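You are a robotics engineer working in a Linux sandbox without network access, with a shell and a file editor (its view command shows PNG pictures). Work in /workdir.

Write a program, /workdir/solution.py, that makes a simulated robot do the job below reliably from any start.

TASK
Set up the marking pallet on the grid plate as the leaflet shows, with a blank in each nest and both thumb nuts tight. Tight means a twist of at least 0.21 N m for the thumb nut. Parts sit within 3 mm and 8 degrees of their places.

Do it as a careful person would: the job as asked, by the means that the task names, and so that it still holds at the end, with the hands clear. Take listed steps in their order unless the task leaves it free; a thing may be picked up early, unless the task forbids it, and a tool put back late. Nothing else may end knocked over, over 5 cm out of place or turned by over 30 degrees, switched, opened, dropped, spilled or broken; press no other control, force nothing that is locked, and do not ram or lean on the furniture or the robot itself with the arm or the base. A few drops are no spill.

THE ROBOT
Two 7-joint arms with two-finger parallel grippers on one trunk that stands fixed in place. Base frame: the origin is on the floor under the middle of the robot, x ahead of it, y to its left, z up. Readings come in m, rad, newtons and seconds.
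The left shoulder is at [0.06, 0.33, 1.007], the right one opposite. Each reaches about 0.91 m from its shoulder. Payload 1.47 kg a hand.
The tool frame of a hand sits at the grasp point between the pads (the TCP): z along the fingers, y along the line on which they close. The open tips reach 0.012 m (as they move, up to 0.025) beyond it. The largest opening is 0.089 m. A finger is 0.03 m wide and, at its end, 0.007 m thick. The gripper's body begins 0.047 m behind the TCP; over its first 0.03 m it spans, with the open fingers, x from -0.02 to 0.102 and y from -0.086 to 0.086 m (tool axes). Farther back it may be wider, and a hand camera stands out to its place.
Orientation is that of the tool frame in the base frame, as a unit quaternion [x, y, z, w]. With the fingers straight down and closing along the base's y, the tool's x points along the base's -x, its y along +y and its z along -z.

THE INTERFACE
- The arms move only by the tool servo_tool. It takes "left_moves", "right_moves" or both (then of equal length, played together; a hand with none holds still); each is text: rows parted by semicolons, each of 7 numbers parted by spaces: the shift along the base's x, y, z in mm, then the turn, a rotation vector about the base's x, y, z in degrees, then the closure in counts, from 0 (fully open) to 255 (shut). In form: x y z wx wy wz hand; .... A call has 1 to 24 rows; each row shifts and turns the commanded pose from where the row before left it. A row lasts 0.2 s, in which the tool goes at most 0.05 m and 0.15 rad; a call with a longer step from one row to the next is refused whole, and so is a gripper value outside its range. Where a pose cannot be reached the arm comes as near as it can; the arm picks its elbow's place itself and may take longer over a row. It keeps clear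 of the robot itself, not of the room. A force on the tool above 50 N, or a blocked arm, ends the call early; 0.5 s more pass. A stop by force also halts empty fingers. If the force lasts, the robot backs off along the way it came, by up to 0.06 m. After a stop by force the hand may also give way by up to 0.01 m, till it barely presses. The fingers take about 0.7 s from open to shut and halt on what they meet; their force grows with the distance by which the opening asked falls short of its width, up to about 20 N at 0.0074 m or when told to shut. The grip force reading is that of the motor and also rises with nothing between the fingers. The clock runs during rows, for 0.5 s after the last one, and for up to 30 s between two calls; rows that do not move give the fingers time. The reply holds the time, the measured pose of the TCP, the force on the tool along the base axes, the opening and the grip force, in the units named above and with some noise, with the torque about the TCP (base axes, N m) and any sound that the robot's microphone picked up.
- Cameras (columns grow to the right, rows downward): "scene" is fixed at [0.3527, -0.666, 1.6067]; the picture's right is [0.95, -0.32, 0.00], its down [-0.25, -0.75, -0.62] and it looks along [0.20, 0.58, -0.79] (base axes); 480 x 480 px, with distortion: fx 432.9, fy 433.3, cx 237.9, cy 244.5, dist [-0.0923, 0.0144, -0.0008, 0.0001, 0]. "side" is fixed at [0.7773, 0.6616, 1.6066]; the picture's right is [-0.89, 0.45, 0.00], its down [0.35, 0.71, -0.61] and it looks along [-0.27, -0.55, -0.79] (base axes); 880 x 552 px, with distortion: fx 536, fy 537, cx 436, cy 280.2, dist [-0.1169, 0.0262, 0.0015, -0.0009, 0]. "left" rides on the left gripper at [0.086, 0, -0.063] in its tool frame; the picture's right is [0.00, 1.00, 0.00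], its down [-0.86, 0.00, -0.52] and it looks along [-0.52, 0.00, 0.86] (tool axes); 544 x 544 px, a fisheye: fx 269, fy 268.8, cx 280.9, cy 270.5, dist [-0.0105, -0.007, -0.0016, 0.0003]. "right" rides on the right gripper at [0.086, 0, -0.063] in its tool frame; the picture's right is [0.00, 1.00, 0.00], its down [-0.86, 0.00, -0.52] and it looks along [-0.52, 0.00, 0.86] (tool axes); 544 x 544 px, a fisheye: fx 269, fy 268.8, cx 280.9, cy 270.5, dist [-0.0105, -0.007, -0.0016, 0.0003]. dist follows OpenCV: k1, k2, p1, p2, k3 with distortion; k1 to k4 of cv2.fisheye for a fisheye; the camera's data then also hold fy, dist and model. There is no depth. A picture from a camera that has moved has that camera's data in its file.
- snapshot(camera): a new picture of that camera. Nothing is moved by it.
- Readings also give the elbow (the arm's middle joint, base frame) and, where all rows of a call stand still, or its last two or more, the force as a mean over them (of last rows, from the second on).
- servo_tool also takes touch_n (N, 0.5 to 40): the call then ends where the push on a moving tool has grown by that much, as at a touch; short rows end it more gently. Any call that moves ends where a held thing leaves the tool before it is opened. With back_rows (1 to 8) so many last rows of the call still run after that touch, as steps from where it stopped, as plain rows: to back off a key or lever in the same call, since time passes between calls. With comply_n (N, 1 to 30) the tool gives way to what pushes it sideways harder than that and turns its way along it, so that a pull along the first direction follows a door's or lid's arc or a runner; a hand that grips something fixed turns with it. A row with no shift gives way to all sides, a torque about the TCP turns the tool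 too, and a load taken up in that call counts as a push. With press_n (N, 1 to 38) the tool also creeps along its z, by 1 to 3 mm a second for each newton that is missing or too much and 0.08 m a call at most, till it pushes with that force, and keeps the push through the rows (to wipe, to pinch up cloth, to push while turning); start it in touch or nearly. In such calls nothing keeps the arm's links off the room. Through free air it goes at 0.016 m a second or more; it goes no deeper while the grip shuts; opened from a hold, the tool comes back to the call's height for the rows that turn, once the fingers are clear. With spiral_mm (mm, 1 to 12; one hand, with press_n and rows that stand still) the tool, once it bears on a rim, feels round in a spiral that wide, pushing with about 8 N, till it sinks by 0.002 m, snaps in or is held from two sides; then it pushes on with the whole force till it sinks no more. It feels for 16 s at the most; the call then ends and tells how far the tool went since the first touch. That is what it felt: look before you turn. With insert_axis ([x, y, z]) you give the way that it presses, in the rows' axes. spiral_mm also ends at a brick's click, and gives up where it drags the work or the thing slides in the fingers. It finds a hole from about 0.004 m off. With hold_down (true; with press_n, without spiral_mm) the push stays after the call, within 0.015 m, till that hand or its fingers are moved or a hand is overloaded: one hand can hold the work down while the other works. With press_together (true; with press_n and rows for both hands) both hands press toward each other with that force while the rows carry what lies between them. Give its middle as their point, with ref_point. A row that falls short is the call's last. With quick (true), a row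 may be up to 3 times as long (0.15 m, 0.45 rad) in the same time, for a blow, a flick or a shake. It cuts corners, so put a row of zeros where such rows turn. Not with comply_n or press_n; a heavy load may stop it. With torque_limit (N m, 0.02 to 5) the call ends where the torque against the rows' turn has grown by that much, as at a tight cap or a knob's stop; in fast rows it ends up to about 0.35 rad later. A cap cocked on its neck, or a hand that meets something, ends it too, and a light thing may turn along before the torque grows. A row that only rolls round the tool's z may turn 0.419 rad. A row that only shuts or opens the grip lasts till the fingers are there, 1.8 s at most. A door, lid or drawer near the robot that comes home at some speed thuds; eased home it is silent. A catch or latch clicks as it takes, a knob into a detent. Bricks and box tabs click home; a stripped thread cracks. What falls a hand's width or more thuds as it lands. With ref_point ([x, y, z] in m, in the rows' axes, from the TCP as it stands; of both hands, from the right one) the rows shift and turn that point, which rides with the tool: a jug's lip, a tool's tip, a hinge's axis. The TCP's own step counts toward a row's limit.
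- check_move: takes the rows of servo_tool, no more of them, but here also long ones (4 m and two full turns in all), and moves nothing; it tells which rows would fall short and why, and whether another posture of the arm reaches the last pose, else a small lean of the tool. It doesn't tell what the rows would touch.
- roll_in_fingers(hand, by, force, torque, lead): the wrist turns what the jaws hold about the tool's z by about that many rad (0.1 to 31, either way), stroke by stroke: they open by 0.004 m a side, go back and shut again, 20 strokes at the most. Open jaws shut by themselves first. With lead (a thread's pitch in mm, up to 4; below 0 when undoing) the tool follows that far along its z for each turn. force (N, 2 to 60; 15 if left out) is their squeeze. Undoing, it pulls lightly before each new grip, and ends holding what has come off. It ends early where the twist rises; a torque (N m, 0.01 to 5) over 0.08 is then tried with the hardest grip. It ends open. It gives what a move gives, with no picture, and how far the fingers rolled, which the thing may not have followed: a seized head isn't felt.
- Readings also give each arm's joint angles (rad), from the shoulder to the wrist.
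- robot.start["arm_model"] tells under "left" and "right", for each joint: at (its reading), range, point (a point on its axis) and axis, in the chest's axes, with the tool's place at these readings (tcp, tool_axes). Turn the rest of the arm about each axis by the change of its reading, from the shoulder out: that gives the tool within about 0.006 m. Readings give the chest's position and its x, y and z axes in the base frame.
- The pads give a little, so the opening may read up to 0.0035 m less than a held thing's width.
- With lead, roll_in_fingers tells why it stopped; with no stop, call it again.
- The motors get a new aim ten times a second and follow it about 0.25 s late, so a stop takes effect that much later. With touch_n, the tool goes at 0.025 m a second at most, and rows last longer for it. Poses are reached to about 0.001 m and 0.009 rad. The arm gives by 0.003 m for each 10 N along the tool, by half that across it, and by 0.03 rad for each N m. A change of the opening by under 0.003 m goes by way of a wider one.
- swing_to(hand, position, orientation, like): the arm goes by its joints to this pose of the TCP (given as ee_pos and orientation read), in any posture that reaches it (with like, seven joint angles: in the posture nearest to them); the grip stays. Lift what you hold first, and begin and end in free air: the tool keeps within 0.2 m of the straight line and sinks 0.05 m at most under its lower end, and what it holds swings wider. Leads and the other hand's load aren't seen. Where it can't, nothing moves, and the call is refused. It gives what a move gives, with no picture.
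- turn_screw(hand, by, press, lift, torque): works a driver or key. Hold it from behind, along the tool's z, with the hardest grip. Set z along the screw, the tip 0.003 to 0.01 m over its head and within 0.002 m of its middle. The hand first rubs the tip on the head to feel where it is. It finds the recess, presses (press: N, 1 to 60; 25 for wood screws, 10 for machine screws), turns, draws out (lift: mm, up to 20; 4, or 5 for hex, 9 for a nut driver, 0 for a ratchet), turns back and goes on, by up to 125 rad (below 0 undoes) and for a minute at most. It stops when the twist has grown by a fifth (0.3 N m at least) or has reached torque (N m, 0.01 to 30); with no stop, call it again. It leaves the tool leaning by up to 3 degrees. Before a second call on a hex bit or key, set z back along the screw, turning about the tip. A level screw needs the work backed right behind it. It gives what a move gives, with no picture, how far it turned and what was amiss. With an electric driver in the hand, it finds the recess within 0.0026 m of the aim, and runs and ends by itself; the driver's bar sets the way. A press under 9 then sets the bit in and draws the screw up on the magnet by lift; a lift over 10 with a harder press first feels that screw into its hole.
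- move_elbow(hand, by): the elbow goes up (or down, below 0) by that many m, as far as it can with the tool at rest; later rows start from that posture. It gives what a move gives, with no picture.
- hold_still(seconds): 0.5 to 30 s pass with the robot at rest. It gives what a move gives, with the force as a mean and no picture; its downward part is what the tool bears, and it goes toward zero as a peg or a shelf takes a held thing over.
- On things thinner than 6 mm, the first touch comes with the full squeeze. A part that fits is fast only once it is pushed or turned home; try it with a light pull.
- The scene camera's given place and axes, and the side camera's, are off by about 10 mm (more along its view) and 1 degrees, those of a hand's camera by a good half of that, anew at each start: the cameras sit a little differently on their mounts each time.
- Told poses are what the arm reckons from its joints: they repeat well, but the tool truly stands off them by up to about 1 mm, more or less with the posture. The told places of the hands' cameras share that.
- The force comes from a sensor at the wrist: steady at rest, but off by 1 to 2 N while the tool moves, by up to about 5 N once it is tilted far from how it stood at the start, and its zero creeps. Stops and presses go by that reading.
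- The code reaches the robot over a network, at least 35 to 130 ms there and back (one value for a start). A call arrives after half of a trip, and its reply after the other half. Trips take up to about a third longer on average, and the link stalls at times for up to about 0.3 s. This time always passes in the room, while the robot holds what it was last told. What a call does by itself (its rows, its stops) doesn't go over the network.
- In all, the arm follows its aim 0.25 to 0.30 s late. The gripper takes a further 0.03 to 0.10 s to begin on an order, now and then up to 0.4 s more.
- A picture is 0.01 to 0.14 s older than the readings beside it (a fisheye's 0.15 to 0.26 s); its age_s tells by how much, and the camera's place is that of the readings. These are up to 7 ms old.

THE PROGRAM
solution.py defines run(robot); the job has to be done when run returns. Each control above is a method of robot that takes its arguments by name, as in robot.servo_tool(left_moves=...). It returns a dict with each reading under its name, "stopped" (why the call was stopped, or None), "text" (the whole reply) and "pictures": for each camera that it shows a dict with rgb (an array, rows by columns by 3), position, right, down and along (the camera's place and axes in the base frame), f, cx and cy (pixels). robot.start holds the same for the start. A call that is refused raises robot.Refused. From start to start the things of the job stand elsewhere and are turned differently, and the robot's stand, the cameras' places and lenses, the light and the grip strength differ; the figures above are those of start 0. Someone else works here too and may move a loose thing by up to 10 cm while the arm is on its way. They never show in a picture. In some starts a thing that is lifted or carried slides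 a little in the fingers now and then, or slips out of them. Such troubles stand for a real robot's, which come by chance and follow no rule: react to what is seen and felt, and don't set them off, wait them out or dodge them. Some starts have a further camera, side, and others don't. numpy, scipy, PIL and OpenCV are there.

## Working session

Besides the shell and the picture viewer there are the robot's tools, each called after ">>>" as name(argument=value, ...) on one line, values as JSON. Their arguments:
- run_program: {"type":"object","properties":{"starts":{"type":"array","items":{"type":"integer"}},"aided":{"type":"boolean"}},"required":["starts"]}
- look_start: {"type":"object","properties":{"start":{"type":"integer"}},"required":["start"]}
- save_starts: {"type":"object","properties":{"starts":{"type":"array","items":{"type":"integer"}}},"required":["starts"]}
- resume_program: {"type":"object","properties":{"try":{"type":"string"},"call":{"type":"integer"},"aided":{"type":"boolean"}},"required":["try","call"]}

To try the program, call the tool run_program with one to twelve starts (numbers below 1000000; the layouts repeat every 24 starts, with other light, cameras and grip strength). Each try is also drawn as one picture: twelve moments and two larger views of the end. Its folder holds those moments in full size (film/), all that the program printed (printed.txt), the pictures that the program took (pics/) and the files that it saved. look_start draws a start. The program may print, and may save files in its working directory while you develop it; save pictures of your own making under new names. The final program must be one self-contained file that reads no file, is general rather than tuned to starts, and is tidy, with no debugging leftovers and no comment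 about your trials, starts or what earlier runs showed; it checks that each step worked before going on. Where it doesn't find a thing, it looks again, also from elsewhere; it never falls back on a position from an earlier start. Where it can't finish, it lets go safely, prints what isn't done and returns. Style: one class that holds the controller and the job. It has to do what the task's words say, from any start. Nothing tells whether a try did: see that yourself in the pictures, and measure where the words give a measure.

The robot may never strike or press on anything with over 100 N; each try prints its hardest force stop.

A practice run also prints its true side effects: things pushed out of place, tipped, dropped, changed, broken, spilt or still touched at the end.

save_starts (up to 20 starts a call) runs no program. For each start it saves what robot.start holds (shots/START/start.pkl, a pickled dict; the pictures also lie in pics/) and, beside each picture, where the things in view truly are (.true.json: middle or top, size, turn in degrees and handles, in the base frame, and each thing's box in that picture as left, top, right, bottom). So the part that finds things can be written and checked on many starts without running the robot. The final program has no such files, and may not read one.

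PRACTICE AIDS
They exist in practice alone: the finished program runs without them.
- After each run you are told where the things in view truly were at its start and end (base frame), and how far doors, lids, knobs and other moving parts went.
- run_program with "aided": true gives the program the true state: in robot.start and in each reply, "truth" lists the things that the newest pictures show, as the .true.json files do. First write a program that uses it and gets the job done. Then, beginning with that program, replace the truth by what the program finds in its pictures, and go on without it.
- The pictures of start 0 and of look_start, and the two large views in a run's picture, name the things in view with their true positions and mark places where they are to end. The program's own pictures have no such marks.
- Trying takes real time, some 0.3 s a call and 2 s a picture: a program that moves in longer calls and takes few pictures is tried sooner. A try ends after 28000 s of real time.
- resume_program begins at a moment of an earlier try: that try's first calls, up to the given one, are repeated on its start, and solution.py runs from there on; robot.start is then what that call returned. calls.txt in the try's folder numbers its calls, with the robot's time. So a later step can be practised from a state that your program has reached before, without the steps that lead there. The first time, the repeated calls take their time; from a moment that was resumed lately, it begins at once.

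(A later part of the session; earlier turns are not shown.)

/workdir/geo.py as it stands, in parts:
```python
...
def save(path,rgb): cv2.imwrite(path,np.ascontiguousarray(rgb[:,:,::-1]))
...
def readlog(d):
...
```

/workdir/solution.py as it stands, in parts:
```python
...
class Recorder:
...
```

```bash
cd /workdir
cat > src/a_head.py <<'E'
"""Set up the marking pallet on the grid plate as its leaflet shows.

Lengths are in metres and angles in radians.  Poses are 4x4 matrices.  A part's frame has its
origin in the middle of its foot and z up.  The plate's frame has its origin in the middle of its
top, x to the right and y to the back as seen from the side with the yellow stripe.
"""
from types import SimpleNamespace as Record

import cv2
import numpy as np
from scipy import ndimage
from scipy.optimize import least_squares
from scipy.spatial import ConvexHull
from scipy.spatial.transform import Rotation

MM = 0.001
DEG = np.pi / 180
UP = np.array([0.0, 0.0, 1.0])
HANDS = ("right", "left")
SIDE = {"right": -1, "left": 1}


def pose(position=(0, 0, 0), yaw=0.0, turn=None):
    """A pose from a position and either a yaw or a rotation vector."""
    result = np.eye(4)
    result[:3, :3] = Rotation.from_rotvec(UP * yaw if turn is None else turn).as_matrix()
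    result[:3, 3] = position
    return result


def tool_pose(position, yaw, tilt):
    """The hand's pose with its camera toward yaw and its fingers leaning that way by tilt."""
    out = np.array([np.cos(yaw), np.sin(yaw), 0.0])
    x, z = out * np.cos(tilt) + UP * np.sin(tilt), out * np.sin(tilt) - UP * np.cos(tilt)
    result = pose(position)
    result[:3, :3] = np.column_stack([x, np.cross(z, x), z])
    return result


def apply(transform, points):
    return np.asarray(points) @ transform[:3, :3].T + transform[:3, 3]


def inverse(transform):
    return np.linalg.inv(transform)


def yaw_of(transform):
    return np.arctan2(transform[1, 0] - transform[0, 1], transform[0, 0] + transform[1, 1])


def wrap(angle, period=2 * np.pi):
    return (angle + period / 2) % period - period / 2


def norm(vectors):
    return np.linalg.norm(vectors, axis=-1)


def ring(diameter, z, at=(0, 0), sides=32):
    """The corners of a level regular polygon, from millimetres."""
    angles = (np.arange(sides) + 0.5) * 2 * np.pi / sides
    return MM * np.column_stack([at[0] + diameter / 2 * np.cos(angles),
                                 at[1] + diameter / 2 * np.sin(angles), np.full(sides, z)])


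def rectangle(length, width, z, at=(0, 0)):
    """The corners of a level rectangle, from millimetres."""
    return MM * np.array([(at[0] + i * length / 2, at[1] + j * width / 2, z)
                          for i, j in ((1, 1), (-1, 1), (-1, -1), (1, -1))])


def solid(*outlines):
    """The convex body round some outlines: its corners and its faces' planes."""
    corners = np.vstack(outlines)
    planes = ConvexHull(corners).equations
    _, distinct = np.unique(planes.round(5), axis=0, return_index=True)
    return Record(corners=corners, planes=planes[distinct])


def cylinder(diameter, low, high, bevel=0.0, at=(0, 0), sides=32):
    narrow = diameter - 2 * bevel
    return solid(ring(narrow, low, at, sides), ring(diameter, low + bevel, at, sides),
                 ring(diameter, high - bevel, at, sides), ring(narrow, high, at, sides))


def box(length, width, low, high, at=(0, 0)):
    return solid(rectangle(length, width, low, at), rectangle(length, width, high, at))

E
cat > src/b_const.py <<'E'

# The hand camera's nominal place in the tool frame; its columns are right, down and along.
CAMERA_MOUNT = np.array([[0, -0.85608, -0.51683, 0.0862], [1, 0, 0, 0],
                         [0, -0.51683, 0.85608, -0.0632], [0, 0, 0, 1]])
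BENCH = 0.74
PLATE_HEIGHT = 0.020
HOLES = [(25 * i, 40 * j) for i in range(-5, 6) for j in (-1, 0, 1) if j or abs(i) < 5]
STUDS = [(-125, 0), (125, 0)]
NEST_HOLES = [ring(11, 14, (0, y)) for y in (-40, 40)]


def kind(solids, marks=(), period=0.0, colour=None):
    return Record(solids=solids, marks=marks, period=period, colour=colour)


KINDS = {
    "plate": kind([box(290, 124, -16, 0)] + [cylinder(8, 0, 41, 1, at) for at in STUDS],
                  [ring(10.4, 0, at, 16) for at in HOLES], np.pi),
    "pin": kind([cylinder(10, 0, 30, 1.5)]),
    "target": kind([cylinder(20, 12, 27, 0.7), cylinder(10, 0, 12, 1.0)], [ring(15, 27), ring(6, 27)]),
    "spacer": kind([cylinder(20, 0, 27)], [ring(9, 27)]),
    "nut": kind([cylinder(28, 0, 14, 1.0)], [ring(8, 14)]),
    "round nest": kind([box(50, 104, 0, 14)], NEST_HOLES + [ring(37, 14)], np.pi),
    "oblong nest": kind([box(50, 104, 0, 14)], NEST_HOLES + [rectangle(29, 45, 14)], np.pi),
    "hexagon nest": kind([box(50, 104, 0, 14)], NEST_HOLES + [ring(38.1, 14, sides=6)], np.pi),
    "round blank": kind([cylinder(36, 0, 20, 0.7)]),
    "oblong blank": kind([box(28, 44, 0, 20)], (), np.pi),
    "hexagon blank": kind([cylinder(36.95, 0, 20, 0.7, sides=6)], (), np.pi / 3),
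    "mask": kind([box(284, 44, 0, 3)] + [box(120, 3, 3, 18, (0, y)) for y in (-20.5, 20.5)],
                 [ring(9, 3, at) for at in STUDS] + [rectangle(20, 20, 3, (x, 0)) for x in (-75, 0, 75)], np.pi),
}

E
cat > src/c_vision.py <<'E'
    # ------------------------------------------------------------------ pictures and outlines

    def make_view(self, hand, picture):
        """A hand camera's picture together with the tool's pose at that moment."""
        tool = pose(self.now[hand + "_ee_pos"])
        axes = np.column_stack([picture[name] for name in ("right", "down", "along")])
        tool[:3, :3] = Rotation.from_matrix(axes @ CAMERA_MOUNT[:3, :3].T).as_matrix()
        image = cv2.GaussianBlur(picture["rgb"].astype(np.float32), (0, 0), 0.6)
        return Record(hand=hand, tool=tool, image=image, opening=self.now[hand + "_opening"],
                      focal=np.array([picture["f"], picture["fy"]]), dist=picture["dist"],
                      centre=np.array([picture["cx"], picture["cy"]]))

    def camera(self, view):
        return view.tool @ self.mount[view.hand]

    def project(self, view, points):
        """The pixels of points of the base frame in a fisheye view."""
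        seen = apply(inverse(self.camera(view)), points)
        radius = np.hypot(seen[..., 0], seen[..., 1]) + 1e-9
        angle = np.arctan2(radius, seen[..., 2])
        bent = angle * np.polyval([*view.dist[::-1], 1.0], np.minimum(angle, 1.3) ** 2)
        return seen[..., :2] * (bent / radius)[..., None] * view.focal + view.centre

    @staticmethod
    def sample(image, pixels):
        grid = pixels.reshape(-1, pixels.shape[-2], 2).astype(np.float32)
        values = cv2.remap(image, grid, None, cv2.INTER_LINEAR)
        return values.reshape(pixels.shape[:-1] + image.shape[2:])

    def in_frame(self, view, points):
        pixels = self.project(view, points)
        inside = (pixels > 8).all(-1) & (pixels < np.array(view.image.shape[1::-1]) - 9).all(-1)
        return inside & (norm(pixels - view.centre) < IMAGE_CIRCLE)

    @staticmethod
    def hidden(eye, points, body, margin=0.0):
        """Which of the points a convex body hides from the eye, all in the body's frame."""
        normals, offsets = body.planes[:, :3], body.planes[:, 3]
        at_eye = normals @ eye + offsets - margin * np.hypot(normals[:, 0], normals[:, 1])
        rays = points - eye
        rate = rays @ normals.T
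        crossing = -at_eye / np.where(np.abs(rate) < 1e-12, 1e-12, rate)
        enter = np.where(rate <= -1e-12, crossing, 0.0).max(1)
        leave = np.where(rate > -1e-12, crossing, np.inf).min(1)
        return enter < np.minimum(leave, 1 - 1.5 * MM / norm(rays))

    def visible(self, view, points, others=()):
        """Which of the points are in the picture, not behind the hand or one of the others."""
        eye = self.camera(view)[:3, 3]
        seen = self.in_frame(view, points)
        blockers = [(view.tool, self.hand_solids(view.opening))]
        blockers += [(part.pose, KINDS[part.kind].solids) for part in others]
        for place, bodies in blockers:
            back = inverse(place)
            for body in bodies:
                seen[seen] = ~self.hidden(apply(back, eye), apply(back, points[seen]), body, 1.2 * MM)
        return seen

    def outline(self, view, name, place, others=(), spacing=2.0):
        """Visible points on a part's silhouette and marks, with their tangents, in its frame."""
        shape = KINDS[name]
        to_camera = inverse(self.camera(view)) @ place
        eye = inverse(to_camera)[:3, 3]
        toward = Rotation.align_vectors([UP], [-eye])[0].as_matrix()
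        loops = [(mark, None) for mark in shape.marks if eye[2] > mark[0, 2]]
        for body in shape.solids:
            rays = (body.corners - eye) @ toward.T
            flat = (rays[:, :2] / np.maximum(rays[:, 2:], MM)).astype(np.float32)
            loops.append((body.corners[cv2.convexHull(flat, returnPoints=False)[:, 0]], body))
        points, tangents, numbers = [], [], []
        for number, (corners, owner) in enumerate(loops):
            closed = np.vstack([corners, corners[:1]])
            run = np.concatenate([[0], np.cumsum(norm(np.diff(apply(to_camera, closed) / norm(closed - eye)[:, None], axis=0)))])
            count = max(8, int(run[-1] * view.focal[0] / spacing))
            stations = (np.arange(count) + 0.5) * run[-1] / count
            on_loop = np.column_stack([np.interp(stations, run, closed[:, axis]) for axis in range(3)])
            along = np.roll(on_loop, -1, 0) - np.roll(on_loop, 1, 0)
            free = np.ones(count, bool)
            for body in shape.solids:
                if body is not owner:
                    free &= ~self.hidden(eye, on_loop, body)
            points.append(on_loop[free])
            tangents.append(along[free] / norm(along[free])[:, None])
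            numbers.append(np.full(free.sum(), number))
        points, tangents, numbers = np.vstack(points), np.vstack(tangents), np.concatenate(numbers)
        seen = self.visible(view, apply(place, points), others)
        return Record(view=view, points=points[seen], tangents=tangents[seen], loops=numbers[seen])

    def across(self, line, place):
        """An outline's pixels and the directions across it in the picture."""
        pixels = self.project(line.view, apply(place, line.points))
        ahead = self.project(line.view, apply(place, line.points + 1e-4 * line.tangents)) - pixels
        return pixels, ahead[:, ::-1] * (1, -1) / (norm(ahead)[:, None] + 1e-12)

    def contrast(self, line, pixels, normals, offsets):
        """The relative contrast across an outline at these offsets, evened out along it."""
        profiles = self.sample(line.view.image, pixels[:, None] + offsets[:, None] * normals[:, None])
        joined = (norm(np.diff(pixels, axis=0)) < 5) & (np.diff(line.loops) == 0)
        for _ in range(3):
            flow = np.diff(profiles, axis=0) * joined[:, None, None] / 3
            profiles[:-1] += flow
            profiles[1:] -= flow
        slope = norm(np.gradient(profiles, offsets, axis=1)) / np.sqrt(3)
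        return slope / (profiles.mean((1, 2))[:, None] + 12)

    def find_edges(self, line, place, reach):
        """For each point of an outline: the likeliest edge's pixel, its direction and weight."""
        pixels, normals = self.across(line, place)
        offsets = np.arange(-np.ceil(reach) - 1.5, np.ceil(reach) + 1.6, 0.5)
        strength = self.contrast(line, pixels, normals, offsets)
        inner = strength[:, 1:-1]
        peaks = (inner >= strength[:, :-2]) & (inner > strength[:, 2:])
        merit = peaks * np.sqrt(inner) * np.exp(-0.5 * (offsets[1:-1] / reach) ** 2)
        rows, best = np.arange(len(pixels)), merit.argmax(1) + 1
        before, peak, after = (strength[rows, best + step] for step in (-1, 0, 1))
        shift = offsets[best] + 0.25 * np.clip((before - after) / np.minimum(before - 2 * peak + after, -1e-9), -1, 1)
        weight = (merit.max(1) > 0) * peak ** 2 / (peak ** 2 + FAINT_EDGE ** 2)
        return pixels + shift[:, None] * normals, normals, weight, shift

    def fit(self, views, name, place, spread, others=(), reaches=(4, 3, 2, 1.5), axes=np.eye(3), pivot=(0, 0, 0)):
        """Move a part's pose until its outlines lie on the edges in the views."""
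        spread = np.array(spread, float)
        free = np.flatnonzero(spread)
        frame = pose(apply(place, pivot))
        frame[:3, :3] = axes
        start = inverse(frame) @ place

        def moved(change):
            return frame @ pose(change[:3], turn=change[3:]) @ start

        change, support, count, information = np.zeros(6), 0.0, 0, np.eye(len(free))
        for reach in reaches:
            lines = [self.outline(view, name, moved(change), others) for view in views]
            lines = [line for line in lines if len(line.points) > 7]
            if not lines:
                break
            edges = [self.find_edges(line, moved(change), reach) for line in lines]
            weight = np.concatenate([edge[2] for edge in edges])

            def misfit(change):
                trial = moved(change)
                return np.concatenate([((self.project(line.view, apply(trial, line.points)) - edge[0]) * edge[1]).sum(1)
                                       for line, edge in zip(lines, edges)])

            error = misfit(change)
            slopes = np.column_stack([(misfit(change + 1e-6 * np.eye(6)[i]) - error) / 1e-6 for i in free]) * spread[free]
            step = np.zeros(len(free))
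            for _ in range(6):
                trust = weight / (1 + ((error + slopes @ step) / (0.35 * reach)) ** 2) ** 2 / EDGE_NOISE ** 2
                information = slopes.T @ (trust[:, None] * slopes) + np.eye(len(free))
                step = -np.linalg.solve(information, slopes.T @ (trust * error) + change[free] / spread[free])
            change[free] += step * spread[free]
            support, count = np.mean(weight * np.exp(-0.5 * ((error + slopes @ step) / 0.8) ** 2)), len(error)
        doubt = np.zeros(6)
        doubt[free] = np.sqrt(np.diag(np.linalg.inv(information))) * spread[free]
        return Record(pose=moved(change), change=change, doubt=doubt, support=support, count=count)

E
python3 - <<'E'
from geo import *
lg=readlog('runs/006_start3')
ims=[r['pictures'][kw['camera']] for n,kw,r,t in lg if n=='snapshot']
for p in (ims[3],ims[9]):
    g=p['rgb'].mean(2); v,u=np.mgrid[:544,:544]; r=np.hypot(u-p['cx'],v-p['cy']); 
    print([(k,int(g[(r>=k)&(r<k+2)].mean())) for k in range(280,316,3)])
    m=g>12; c=cv2.findContours(m.astype(np.uint8),cv2.RETR_EXTERNAL,1)[0]; c=max(c,key=len); print(cv2.minEnclosingCircle(c))
E
```

```text
[(280, 126), (283, 126), (286, 127), (289, 128), (292, 94), (295, 0), (298, 0), (301, 0), (304, 0), (307, 0), (310, 0), (313, 0)]
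((280.9345703125, 270.4366149902344), 294.54754638671875)
[(280, 111), (283, 113), (286, 116), (289, 117), (292, 90), (295, 0), (298, 0), (301, 0), (304, 0), (307, 0), (310, 0), (313, 0)]
((280.7527770996094, 270.1756591796875), 294.8945617675781)
```

```bash
cd /workdir; cat >> src/b_const.py <<'E'
IMAGE_CIRCLE = 284
FAINT_EDGE = 0.025
EDGE_NOISE = 0.8

E
cat > src/d_hand.py <<'E'
    # ------------------------------------------------------------------ the hand's own shape

    @staticmethod
    def tip_length(opening):
        """How far the finger tips reach beyond the TCP; the fingers swing on 55 mm links."""
        return np.sqrt(0.055 ** 2 - (opening / 2 - 0.009) ** 2) - 0.030

    def hand_solids(self, opening):
        """The fingers and the gripper's body in the tool frame."""
        key = round(opening / MM)
        if key not in self.hand_shapes:
            half, tip = key / 2, self.tip_length(key * MM) / MM
            bodies = [box(76, 124, -150, -75)]
            for side in (-1, 1):
                bodies += [box(31, 7, tip - 20, tip, (0, side * (half + 3.5))),
                           box(31, 15, tip - 45, tip - 19, (0, side * (half + 7.5))),
                           solid(rectangle(36, 20, tip - 38, (0, side * (half + 10))),
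                                 rectangle(40, 42, tip - 60, (0, side * (half + 21))),
                                 rectangle(40, 50, -85, (0, side * 30)))]
            self.hand_shapes[key] = bodies
        return self.hand_shapes[key]

E
cat > src/e_plate.py <<'E'
    # ------------------------------------------------------------------ the plate and the cameras

    def look_down(self, view, middle, half, height, step):
        """The view redrawn as a map of a level square, and that map's points."""
        ticks = np.arange(-half, half, step)
        x, y = np.meshgrid(middle[0] + ticks, middle[1] + ticks, indexing="ij")
        points = np.dstack([x, y, np.full(x.shape, height)])
        return self.sample(view.image, self.project(view, points)), points

    def spot_plate(self, view, height):
        """The plate's pose from the grid of dark holes in one view, and how well that matches."""
        picture, points = self.look_down(view, self.camera(view)[:2, 3], 0.36, height, MM)
        grey = picture.mean(2)
        round_about = cv2.morphologyEx(grey, cv2.MORPH_CLOSE, cv2.getStructuringElement(cv2.MORPH_ELLIPSE, (17, 17)))
        dark = (grey < 0.6 * round_about).astype(np.uint8)
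        _, _, sizes, middles = cv2.connectedComponentsWithStats(dark)
        holes = middles[(sizes[:, 4] > 30) & (sizes[:, 4] < 130) & (sizes[:, 2:4].max(1) < 16)][:, ::-1]
        holes = points[0, 0, :2] + holes * MM
        grid = MM * np.array(HOLES)
        best, best_count = None, 0
        gaps = norm(holes[:, None] - holes[None])
        for first, second in np.argwhere(np.triu(np.abs(gaps - 0.075) < 0.005)):
            along = (holes[second] - holes[first]) / 0.075
            axes = np.array([along, [-along[1], along[0]]])
            local = (holes - holes[first]) @ np.linalg.inv(axes)
            cells = np.round(local / (0.025, 0.04))
            on_grid = norm(local - cells * (0.025, 0.04)) < 3.5 * MM
            if on_grid.sum() <= best_count:
                continue
            misses = norm(local[on_grid][None, :, None] + grid[:, None, None] - grid[None, None])
            counts = (misses.min(2) < 3.5 * MM).sum(1)
            if counts.max() > best_count:
                origin = holes[first] - grid[counts.argmax()] @ axes
                best, best_count = pose([*origin, height], np.arctan2(along[1], along[0])), counts.max()
        return best, best_count

    def calibrate(self, sightings):
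        """Correct both cameras' mounts so that all sightings of the plate agree on one level pose."""
        corners = rectangle(250, 80, 0)

        def unpack(values):
            mounts = {hand: CAMERA_MOUNT @ pose(values[6 * i:6 * i + 3], turn=values[6 * i + 3:6 * i + 6])
                      for i, hand in enumerate(HANDS)}
            return mounts, pose(values[12:15], values[15])

        def misfit(values):
            mounts, plate = unpack(values)
            errors = [values[:12] / np.tile([0.005] * 3 + [0.015] * 3, 2)]
            for hand, tool, in_camera in sightings:
                error = apply(tool @ mounts[hand] @ in_camera, corners) - apply(plate, corners)
                errors += [error.mean(0) / (0.4 * MM), (error - error.mean(0)).ravel() / (0.4 * MM)]
            return np.concatenate(errors)

        hand, tool, in_camera = sightings[0]
        first = tool @ self.mount[hand] @ in_camera
        result = least_squares(misfit, [0] * 12 + [*first[:3, 3], yaw_of(first)], x_scale=MM, loss="soft_l1", f_scale=2)
        self.mount, plate = unpack(result.x)
        return plate, result

E
cat > dev.py <<'E'
import sys; sys.path.insert(0,'/workdir')
from geo import readlog, grid, save, truth, glob
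import numpy as np, cv2
np.set_printoptions(suppress=True,precision=2,linewidth=170)
def source(parts,init=''):
    r=lambda n:open(f'/workdir/src/{n}.py').read()
    return r('a_head')+r('b_const')+'\nclass PalletJob:\n'+init+''.join(r(p) for p in parts)
INIT='''
    def __init__(self):
        self.mount={h:CAMERA_MOUNT.copy() for h in HANDS}; self.hand_shapes={}
'''
exec(source(sorted(f.split('/')[-1][:-3] for f in glob.glob('/workdir/src/[c-g]_*.py')),INIT),globals())
def views_of(d,J):
    V=[]
    for n,kw,r,t in readlog(d):
        if 'left_ee_pos' in r: J.now=r
        if n=='snapshot' and kw['camera'] in HANDS:
            v=J.make_view(kw['camera'],r['pictures'][kw['camera']]); v.raw=r['pictures'][kw['camera']]; v.t=J.now['time_s']; V.append(v)
    return V
def draw(J,v,items,scale=2,gain=None,crop=None,others=()):
    im=v.image*(gain or 120/np.median(v.image[100:400,100:440]))
    im=cv2.resize(np.clip(im,0,255).astype(np.uint8),None,fx=scale,fy=scale,interpolation=cv2.INTER_CUBIC)
    allp=[]
    for name,T in items:
        l=J.outline(v,name,T,others,spacing=max(1.5,5/scale))
        px=(J.project(v,apply(T,l.points))+0.5)*scale-0.5; allp.append(px)
        for p in px: cv2.circle(im,(int(p[0]*8),int(p[1]*8)),5,(255,0,255),-1,cv2.LINE_AA,3)
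    if crop:
        px=np.vstack(allp); c=((px.min(0)+px.max(0))/2) if len(px) else (272*scale,272*scale)
        im=cv2.getRectSubPix(im,(crop,crop),(int(c[0])+.5,int(c[1])+.5))
    return im
def draw_hand(J,v,im,scale):
    for b in J.hand_solids(v.opening):
        C=b.corners; H=ConvexHull(C)
        for a in range(len(C)):
            for c in range(a):
                on=(np.abs(C[[a,c]]@b.planes[:,:3].T+b.planes[:,3])<1e-6).all(0).sum()
                if on>=2:
                    px=(J.project(v,apply(v.tool,np.linspace(C[a],C[c],12)))+.5)*scale-.5
                    cv2.polylines(im,[(px*8).astype(np.int32)],False,(255,255,0),1,cv2.LINE_AA,3)
E
cat > t1.py <<'E'
from dev import *
import time
for d in ('runs/006_start3','runs/006_start11'):
    J=PalletJob(); V=views_of(d,J); t=time.time()
    S=[J.spot_plate(v,0.76) for v in V]; print([s[1] for s in S],time.time()-t)
    P=max(S,key=lambda s:s[1])[0]; print(P[:3,3]*1000,yaw_of(P)/DEG)
    sight=[]
    for v,(p,n) in zip(V,S):
        if n<22: continue
        if abs(wrap(yaw_of(p)-yaw_of(P)))>1.5: p=p@pose(yaw=np.pi)
        f=J.fit([v],'plate',p,[.01]*3+[.03]*3,reaches=(5,4,3,2,1.5))
        print(v.hand,n,f.pose[:3,3]*1000,f.doubt[:3]*1000,round(f.support,2),f.count)
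        sight.append((v.hand,v.tool,inverse(J.camera(v))@f.pose)); v.P=f.pose
    im=draw(J,V[9],[('plate',V[9].P)])
    P,r=J.calibrate(sight); print(P[:3,3]*1000,yaw_of(P)/DEG,r.x[:12]*1000,np.std(r.fun[12:]),time.time()-t)
    if d.endswith('t3'):
        im2=draw(J,V[3],[],gain=2.5); draw_hand(J,V[3],im2,2); save('v/a.png',np.hstack([im,im2]))
E
python3 t1.py
```

```text
[np.int64(6), np.int64(31), np.int64(31), np.int64(20), np.int64(2), np.int64(9), np.int64(8), np.int64(31), np.int64(30), np.int64(11), np.int64(4), np.int64(9)] 1.494032382965088
[529.7   54.61 760.  ] -65.37239226626005
right 31 [524.94  50.71 764.8 ] [0.24 0.22 0.29] 0.86 605
right 31 [526.16  47.41 761.51] [0.07 0.12 0.19] 0.82 782
left 31 [516.64  49.47 761.05] [0.14 0.1  0.22] 0.68 736
left 30 [528.77  44.15 761.86] [0.08 0.1  0.2 ] 0.7 801Traceback (most recent call last):
  File "/workdir/t1.py", line 14, in <module>
    im=draw(J,V[9],[('plate',V[9].P)])
                             ^^^^^^
AttributeError: 'types.SimpleNamespace' object has no attribute 'P'
```

View /workdir/v/a.png

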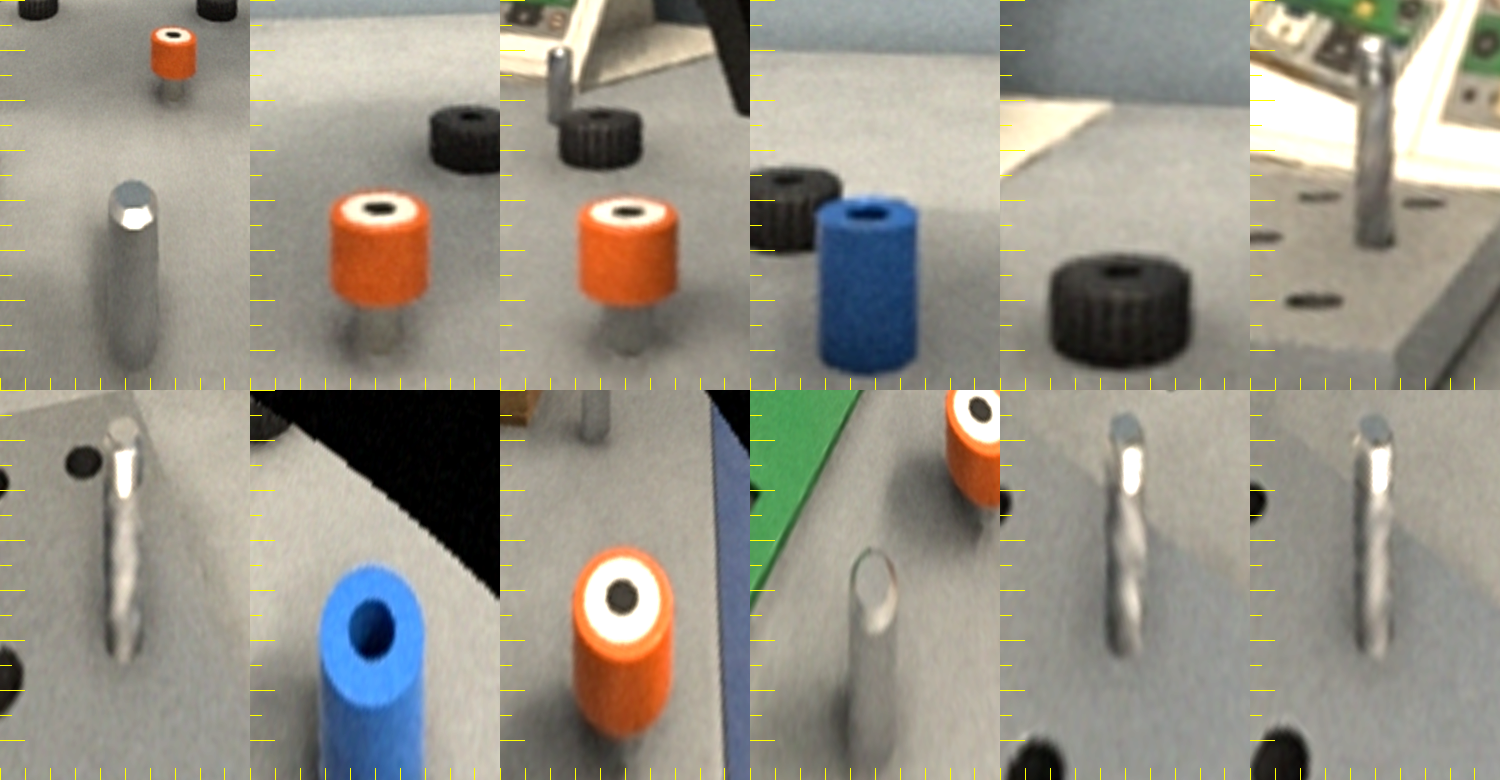

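```bash
cd /workdir; sed -i "s/im=draw(J,V\[9\],\[('plate',V\[9\].P)\])/im=draw(J,V[8],[('plate',V[8].P)])/; s/print(\[s\[1\] for s in S\]/print([int(s[1]) for s in S]/" t1.py; python3 t1.py
```

```text
[6, 31, 31, 20, 2, 9, 8, 31, 30, 11, 4, 9] 1.2726013660430908
[529.7   54.61 760.  ] -65.37239226626005
right 31 [524.94  50.71 764.8 ] [0.24 0.22 0.29] 0.86 605
right 31 [526.16  47.41 761.51] [0.07 0.12 0.19] 0.82 782
left 31 [516.64  49.47 761.05] [0.14 0.1  0.22] 0.68 736
left 30 [528.77  44.15 761.86] [0.08 0.1  0.2 ] 0.7 801
[523.22  48.3  762.56] -64.143710231318 [ -1.5    1.51   0.38   4.88  -1.03 -15.37  -4.25   4.69   1.55  -5.02   6.52  -2.68] 1.0634791138647788 1.659069299697876
[4, 4, 23, 4, 4, 5, 13, 12, 31, 28, 21, 18] 0.9879341125488281
[673.37 126.8  760.  ] -89.5037116293411
right 23 [686.13 140.55 761.29] [0.24 0.46 0.54] 0.53 411
left 31 [672.6  127.02 761.67] [0.07 0.06 0.13] 0.8 883
left 28 [672.12 126.68 760.49] [0.05 0.07 0.12] 0.91 784
[674.92 132.42 760.34] -89.48626029914678 [ 6.98 17.88  9.61 30.43 -0.42  6.58 -6.68 -2.64  0.9   0.12  5.03  0.97] 0.26539516659835 1.3050131797790527
```

View /workdir/v/a.png

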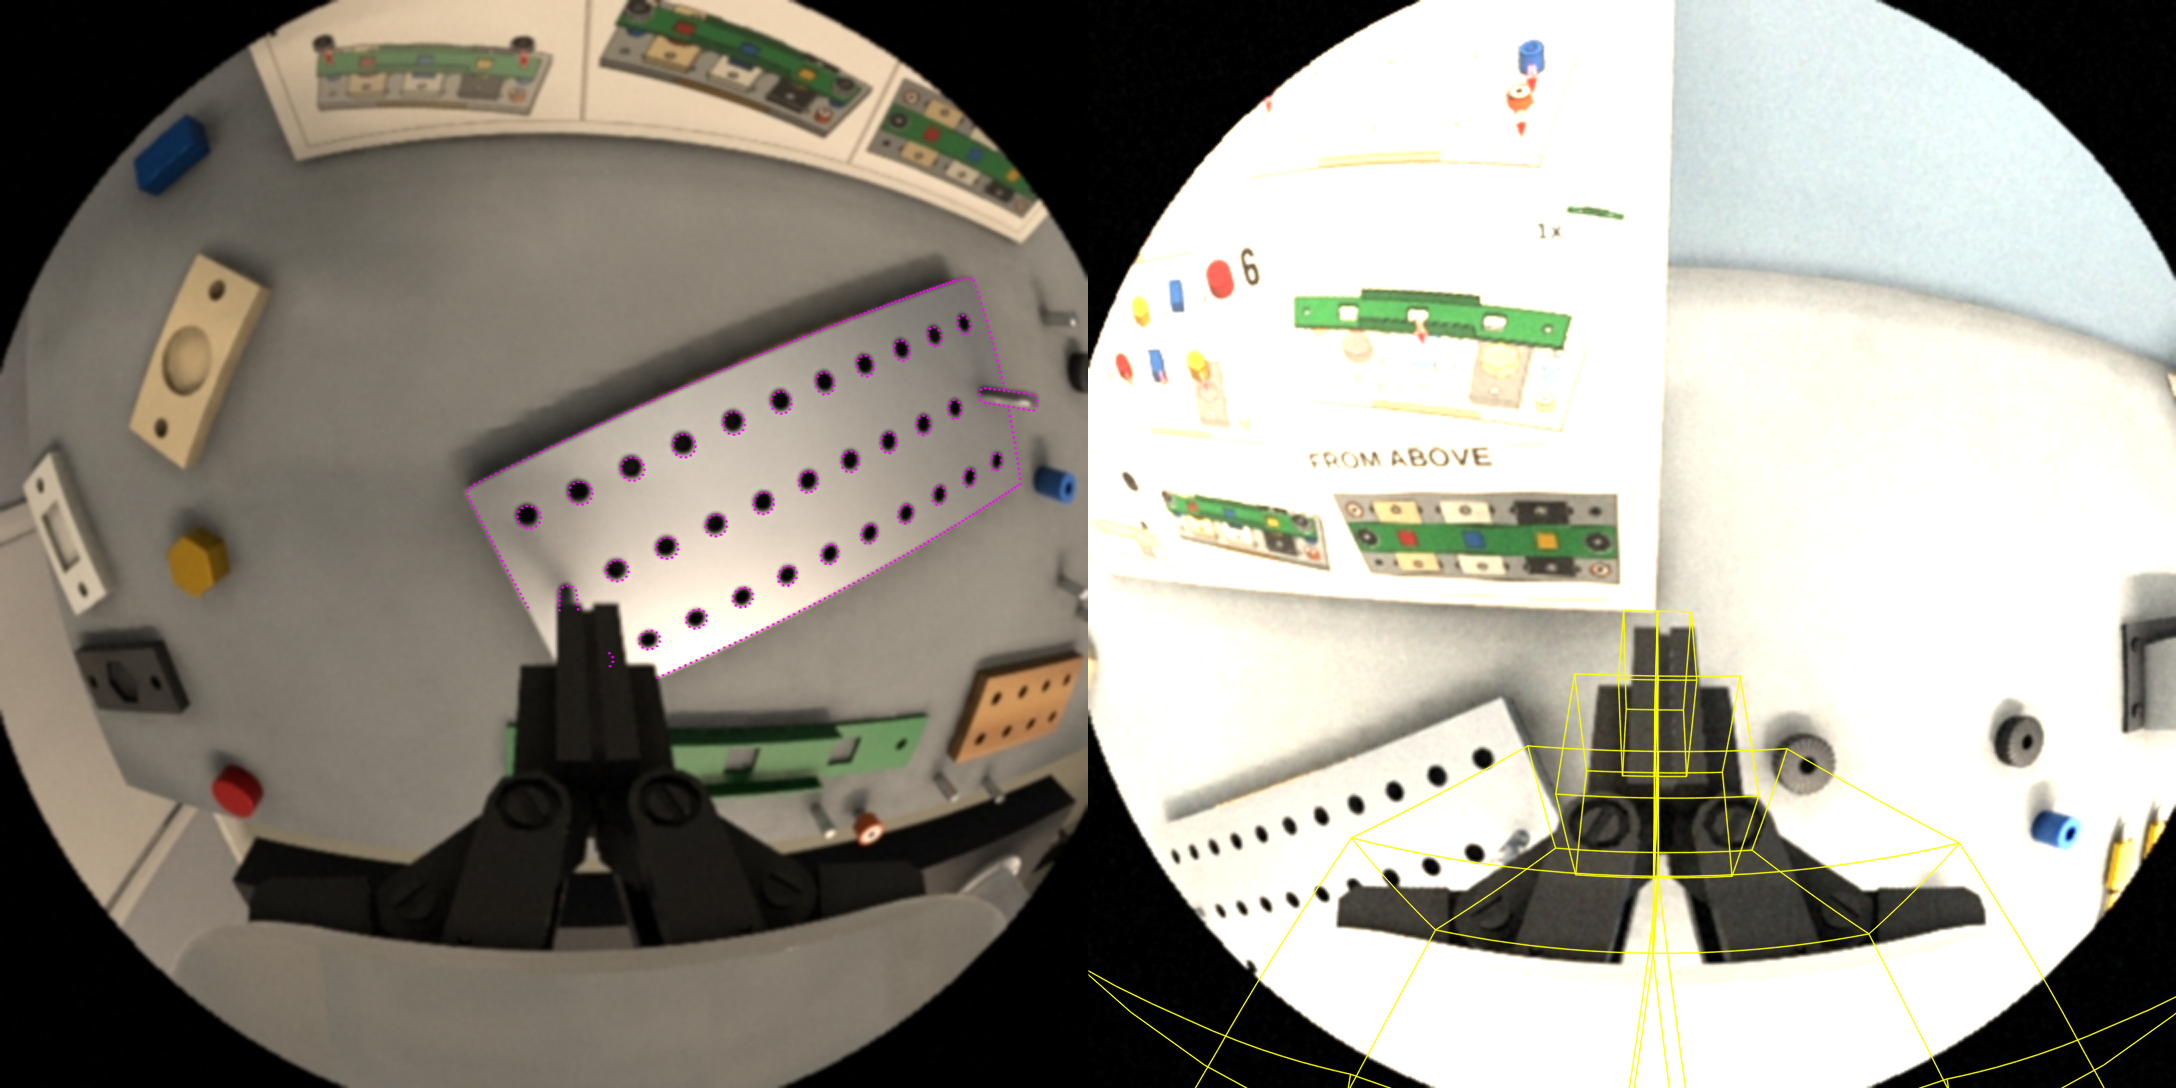

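```bash
cd /workdir; cat >> src/b_const.py <<'E'
# The arm: shoulder to wrist at full stretch (less a margin), and the wrist's place behind the TCP.
STRETCH = 0.642
WRIST_BACK, WRIST_ASIDE = 0.2468, 0.076
FULL_OPENING = 0.0889

E
cat > src/h_motion.py <<'E'
    # ------------------------------------------------------------------ moving

    def call(self, control, **arguments):
        reply = getattr(self.robot, control)(**arguments)
        if "left_ee_pos" in reply:
            self.now = reply
        return reply

    def tool(self, hand):
        return pose(self.now[hand + "_ee_pos"], turn=Rotation.from_quat(self.now[hand + "_orientation"]).as_rotvec())

    def snapshot(self, hand):
        return self.make_view(hand, self.call("snapshot", camera=hand)["pictures"][hand])

    def outward(self, hand, position):
        """The direction from the hand's shoulder to a place."""
        offset = np.asarray(position)[:2] - self.shoulder[hand][:2]
        return np.arctan2(offset[1], offset[0])

    def stretch(self, hand, tool):
        """How far from the shoulder the wrist has to be for this pose of the tool."""
        offset = tool[:3, 3] - WRIST_BACK * tool[:3, 2] - self.shoulder[hand]
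        along = offset @ tool[:3, 2]
        return np.hypot(along, norm(offset - along * tool[:3, 2]) - WRIST_ASIDE)

    def stance(self, hand, tool):
        """A tool pose as distance, bearing and height from the shoulder, twist and tilt."""
        bearing = self.outward(hand, tool[:3, 3])
        yaw = np.arctan2(tool[0, 1], -tool[1, 1])
        return np.array([norm(tool[:2, 3] - self.shoulder[hand][:2]), bearing, tool[2, 3],
                         wrap(yaw - bearing), np.arctan2(tool[2, 0], -tool[2, 2])])

    def from_stance(self, hand, stance):
        distance, bearing, height, twist, tilt = stance
        position = self.shoulder[hand][:2] + distance * np.array([np.cos(bearing), np.sin(bearing)])
        return tool_pose([*position, height], bearing + twist, tilt)

    def follow(self, hand, path, step=0.04, still=0, **options):
        """Lead the tool through some poses; True unless it was stopped or fell short."""
        rows, last = [], self.tool(hand)
        for goal in path:
            shift = goal[:3, 3] - last[:3, 3]
            turn = Rotation.from_matrix(goal[:3, :3] @ last[:3, :3].T).as_rotvec()
            count = int(np.ceil(max(norm(shift) / step, norm(turn) / 0.145, 1)))
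            rows += [np.r_[shift / MM, turn / DEG] / count] * count
            last = goal
        rows += [np.zeros(6)] * still
        for first in range(0, len(rows), 24):
            text = "; ".join(" ".join(f"{value:.3f}" for value in row) + f" {self.closure[hand]}" for row in rows[first:first + 24])
            if self.call("servo_tool", **{hand + "_moves": text}, **options)["stopped"]:
                return False
        return norm(self.tool(hand)[:3, 3] - last[:3, 3]) < 4 * MM

    def set_opening(self, hand, opening):
        """Choose the opening that the next rows ask for."""
        self.closure[hand] = int(np.clip(round(255 * (1 - opening / FULL_OPENING)), 0, 255))

    def sweep(self, hand, start, goal, inward=0.0, upward=0.0):
        """Poses on an arc round the shoulder, bowed inward and upward and kept within reach."""
        first, last = self.stance(hand, start), self.stance(hand, goal)
        change = last - first
        length = norm(goal[:3, 3] - start[:3, 3]) + 2.5 * (inward + upward)
        count = int(np.ceil(max(length / 0.036, np.hypot(change[1] + change[3], change[4]) / 0.135, 1)))
        path = []
        for share in np.arange(1, count) / count:
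            stance = first + share * change + np.sin(np.pi * share) * np.array([-inward, 0, upward, 0, 0])
            stance[0] -= 1.1 * max(0.0, self.stretch(hand, self.from_stance(hand, stance)) - STRETCH)
            path.append(self.from_stance(hand, stance))
        return path + [goal]

E
cat > build.py <<'E'
import sys,glob
r=lambda n:open(f'/workdir/src/{n}.py').read()
parts=sorted(f.split('/')[-1][:-3] for f in glob.glob('/workdir/src/[c-q]_*.py'))
s=r('a_head')+r('b_const').rstrip('\n')+'\n\n\n'+r('class')+''.join(r(p) for p in parts).rstrip('\n')+'\n'
if len(sys.argv)>1: s+=r('rec')+open(sys.argv[1]).read()
else: s+='\n\ndef run(robot):\n    PalletJob(robot).run()\n'
open('/workdir/solution.py','w').write(s); compile(s,'solution.py','exec'); print(len(s.split('\n')),'lines')
E
cat > src/class.py <<'E'
class PalletJob:
    """Finds the parts with the hand cameras and builds the pallet with both arms."""

    def __init__(self, robot):
        self.robot = robot
        self.now = robot.start
        chest, axes = np.array(self.now["chest position"]), np.array(self.now["chest axes"])
        self.shoulder = {hand: chest + self.now["arm_model"][hand]["point"][0] @ axes for hand in HANDS}
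        self.mount = {hand: CAMERA_MOUNT for hand in HANDS}
        self.closure = {hand: 0 for hand in HANDS}
        self.hand_shapes = {}

E
mkdir -p x; cat > x/collect.py <<'E'


def run(robot):
    J=PalletJob(Recorder(robot))
    def go(h,T):
        ok=J.follow(h,J.sweep(h,J.tool(h),T),still=2)
        if not ok: print('SHORT',h,T[:3,3],J.tool(h)[:3,3],J.now['stopped'])
    def at(h,x,y,z,twist,tilt): return tool_pose([x,y,z],J.outward(h,[x,y])+twist*DEG,tilt*DEG)
    park=lambda h: at(h,0.42,SIDE[h]*0.56,0.98,0,0)
    V=[]
    for h,yo,yi in (('right',-0.36,-0.10),('left',0.44,0.16)):
        J.set_opening(h,0)
        for x,y,z,t in ((0.46,yi,0.91,8),(0.66,yi,0.89,38),(0.68,yo,0.89,38),(0.48,yo,0.91,8)):
            go(h,at(h,x,y,z,0,t)); V.append(J.snapshot(h))
        go(h,park(h))
    S=[J.spot_plate(v,0.76) for v in V]; P,n=max(S,key=lambda s:s[1]); print([int(s[1]) for s in S],P[:3,3],yaw_of(P)/DEG)
    holes=apply(P,np.c_[MM*np.array(HOLES),np.zeros(31)])
    for h in HANDS[::-1]:
        J.set_opening(h,1)
        for tw,t in ((100,0),(0,0),(0,35),(-100,0)):
            best=None
            for dx in np.arange(-0.16,0.05,0.02):
                for dy in np.arange(-0.16,0.161,0.02):
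                    T=at(h,P[0,3]+dx,P[1,3]+dy,0.86,tw*SIDE[h],t)
                    if J.stretch(h,T)>0.62 or J.stance(h,T)[0]<0.4+t/200: continue
                    v=Record(**{**vars(V[0]),'hand':h,'tool':T,'opening':FULL_OPENING})
                    seen=J.visible(v,holes); sc=(1/norm(holes[seen]-J.camera(v)[:3,3])).sum()
                    if best is None or sc>best[0]: best=sc,T
            go(h,best[1]); J.snapshot(h)
        go(h,park(h))
E
python3 build.py x/collect.py
```

```text
497 lines
```

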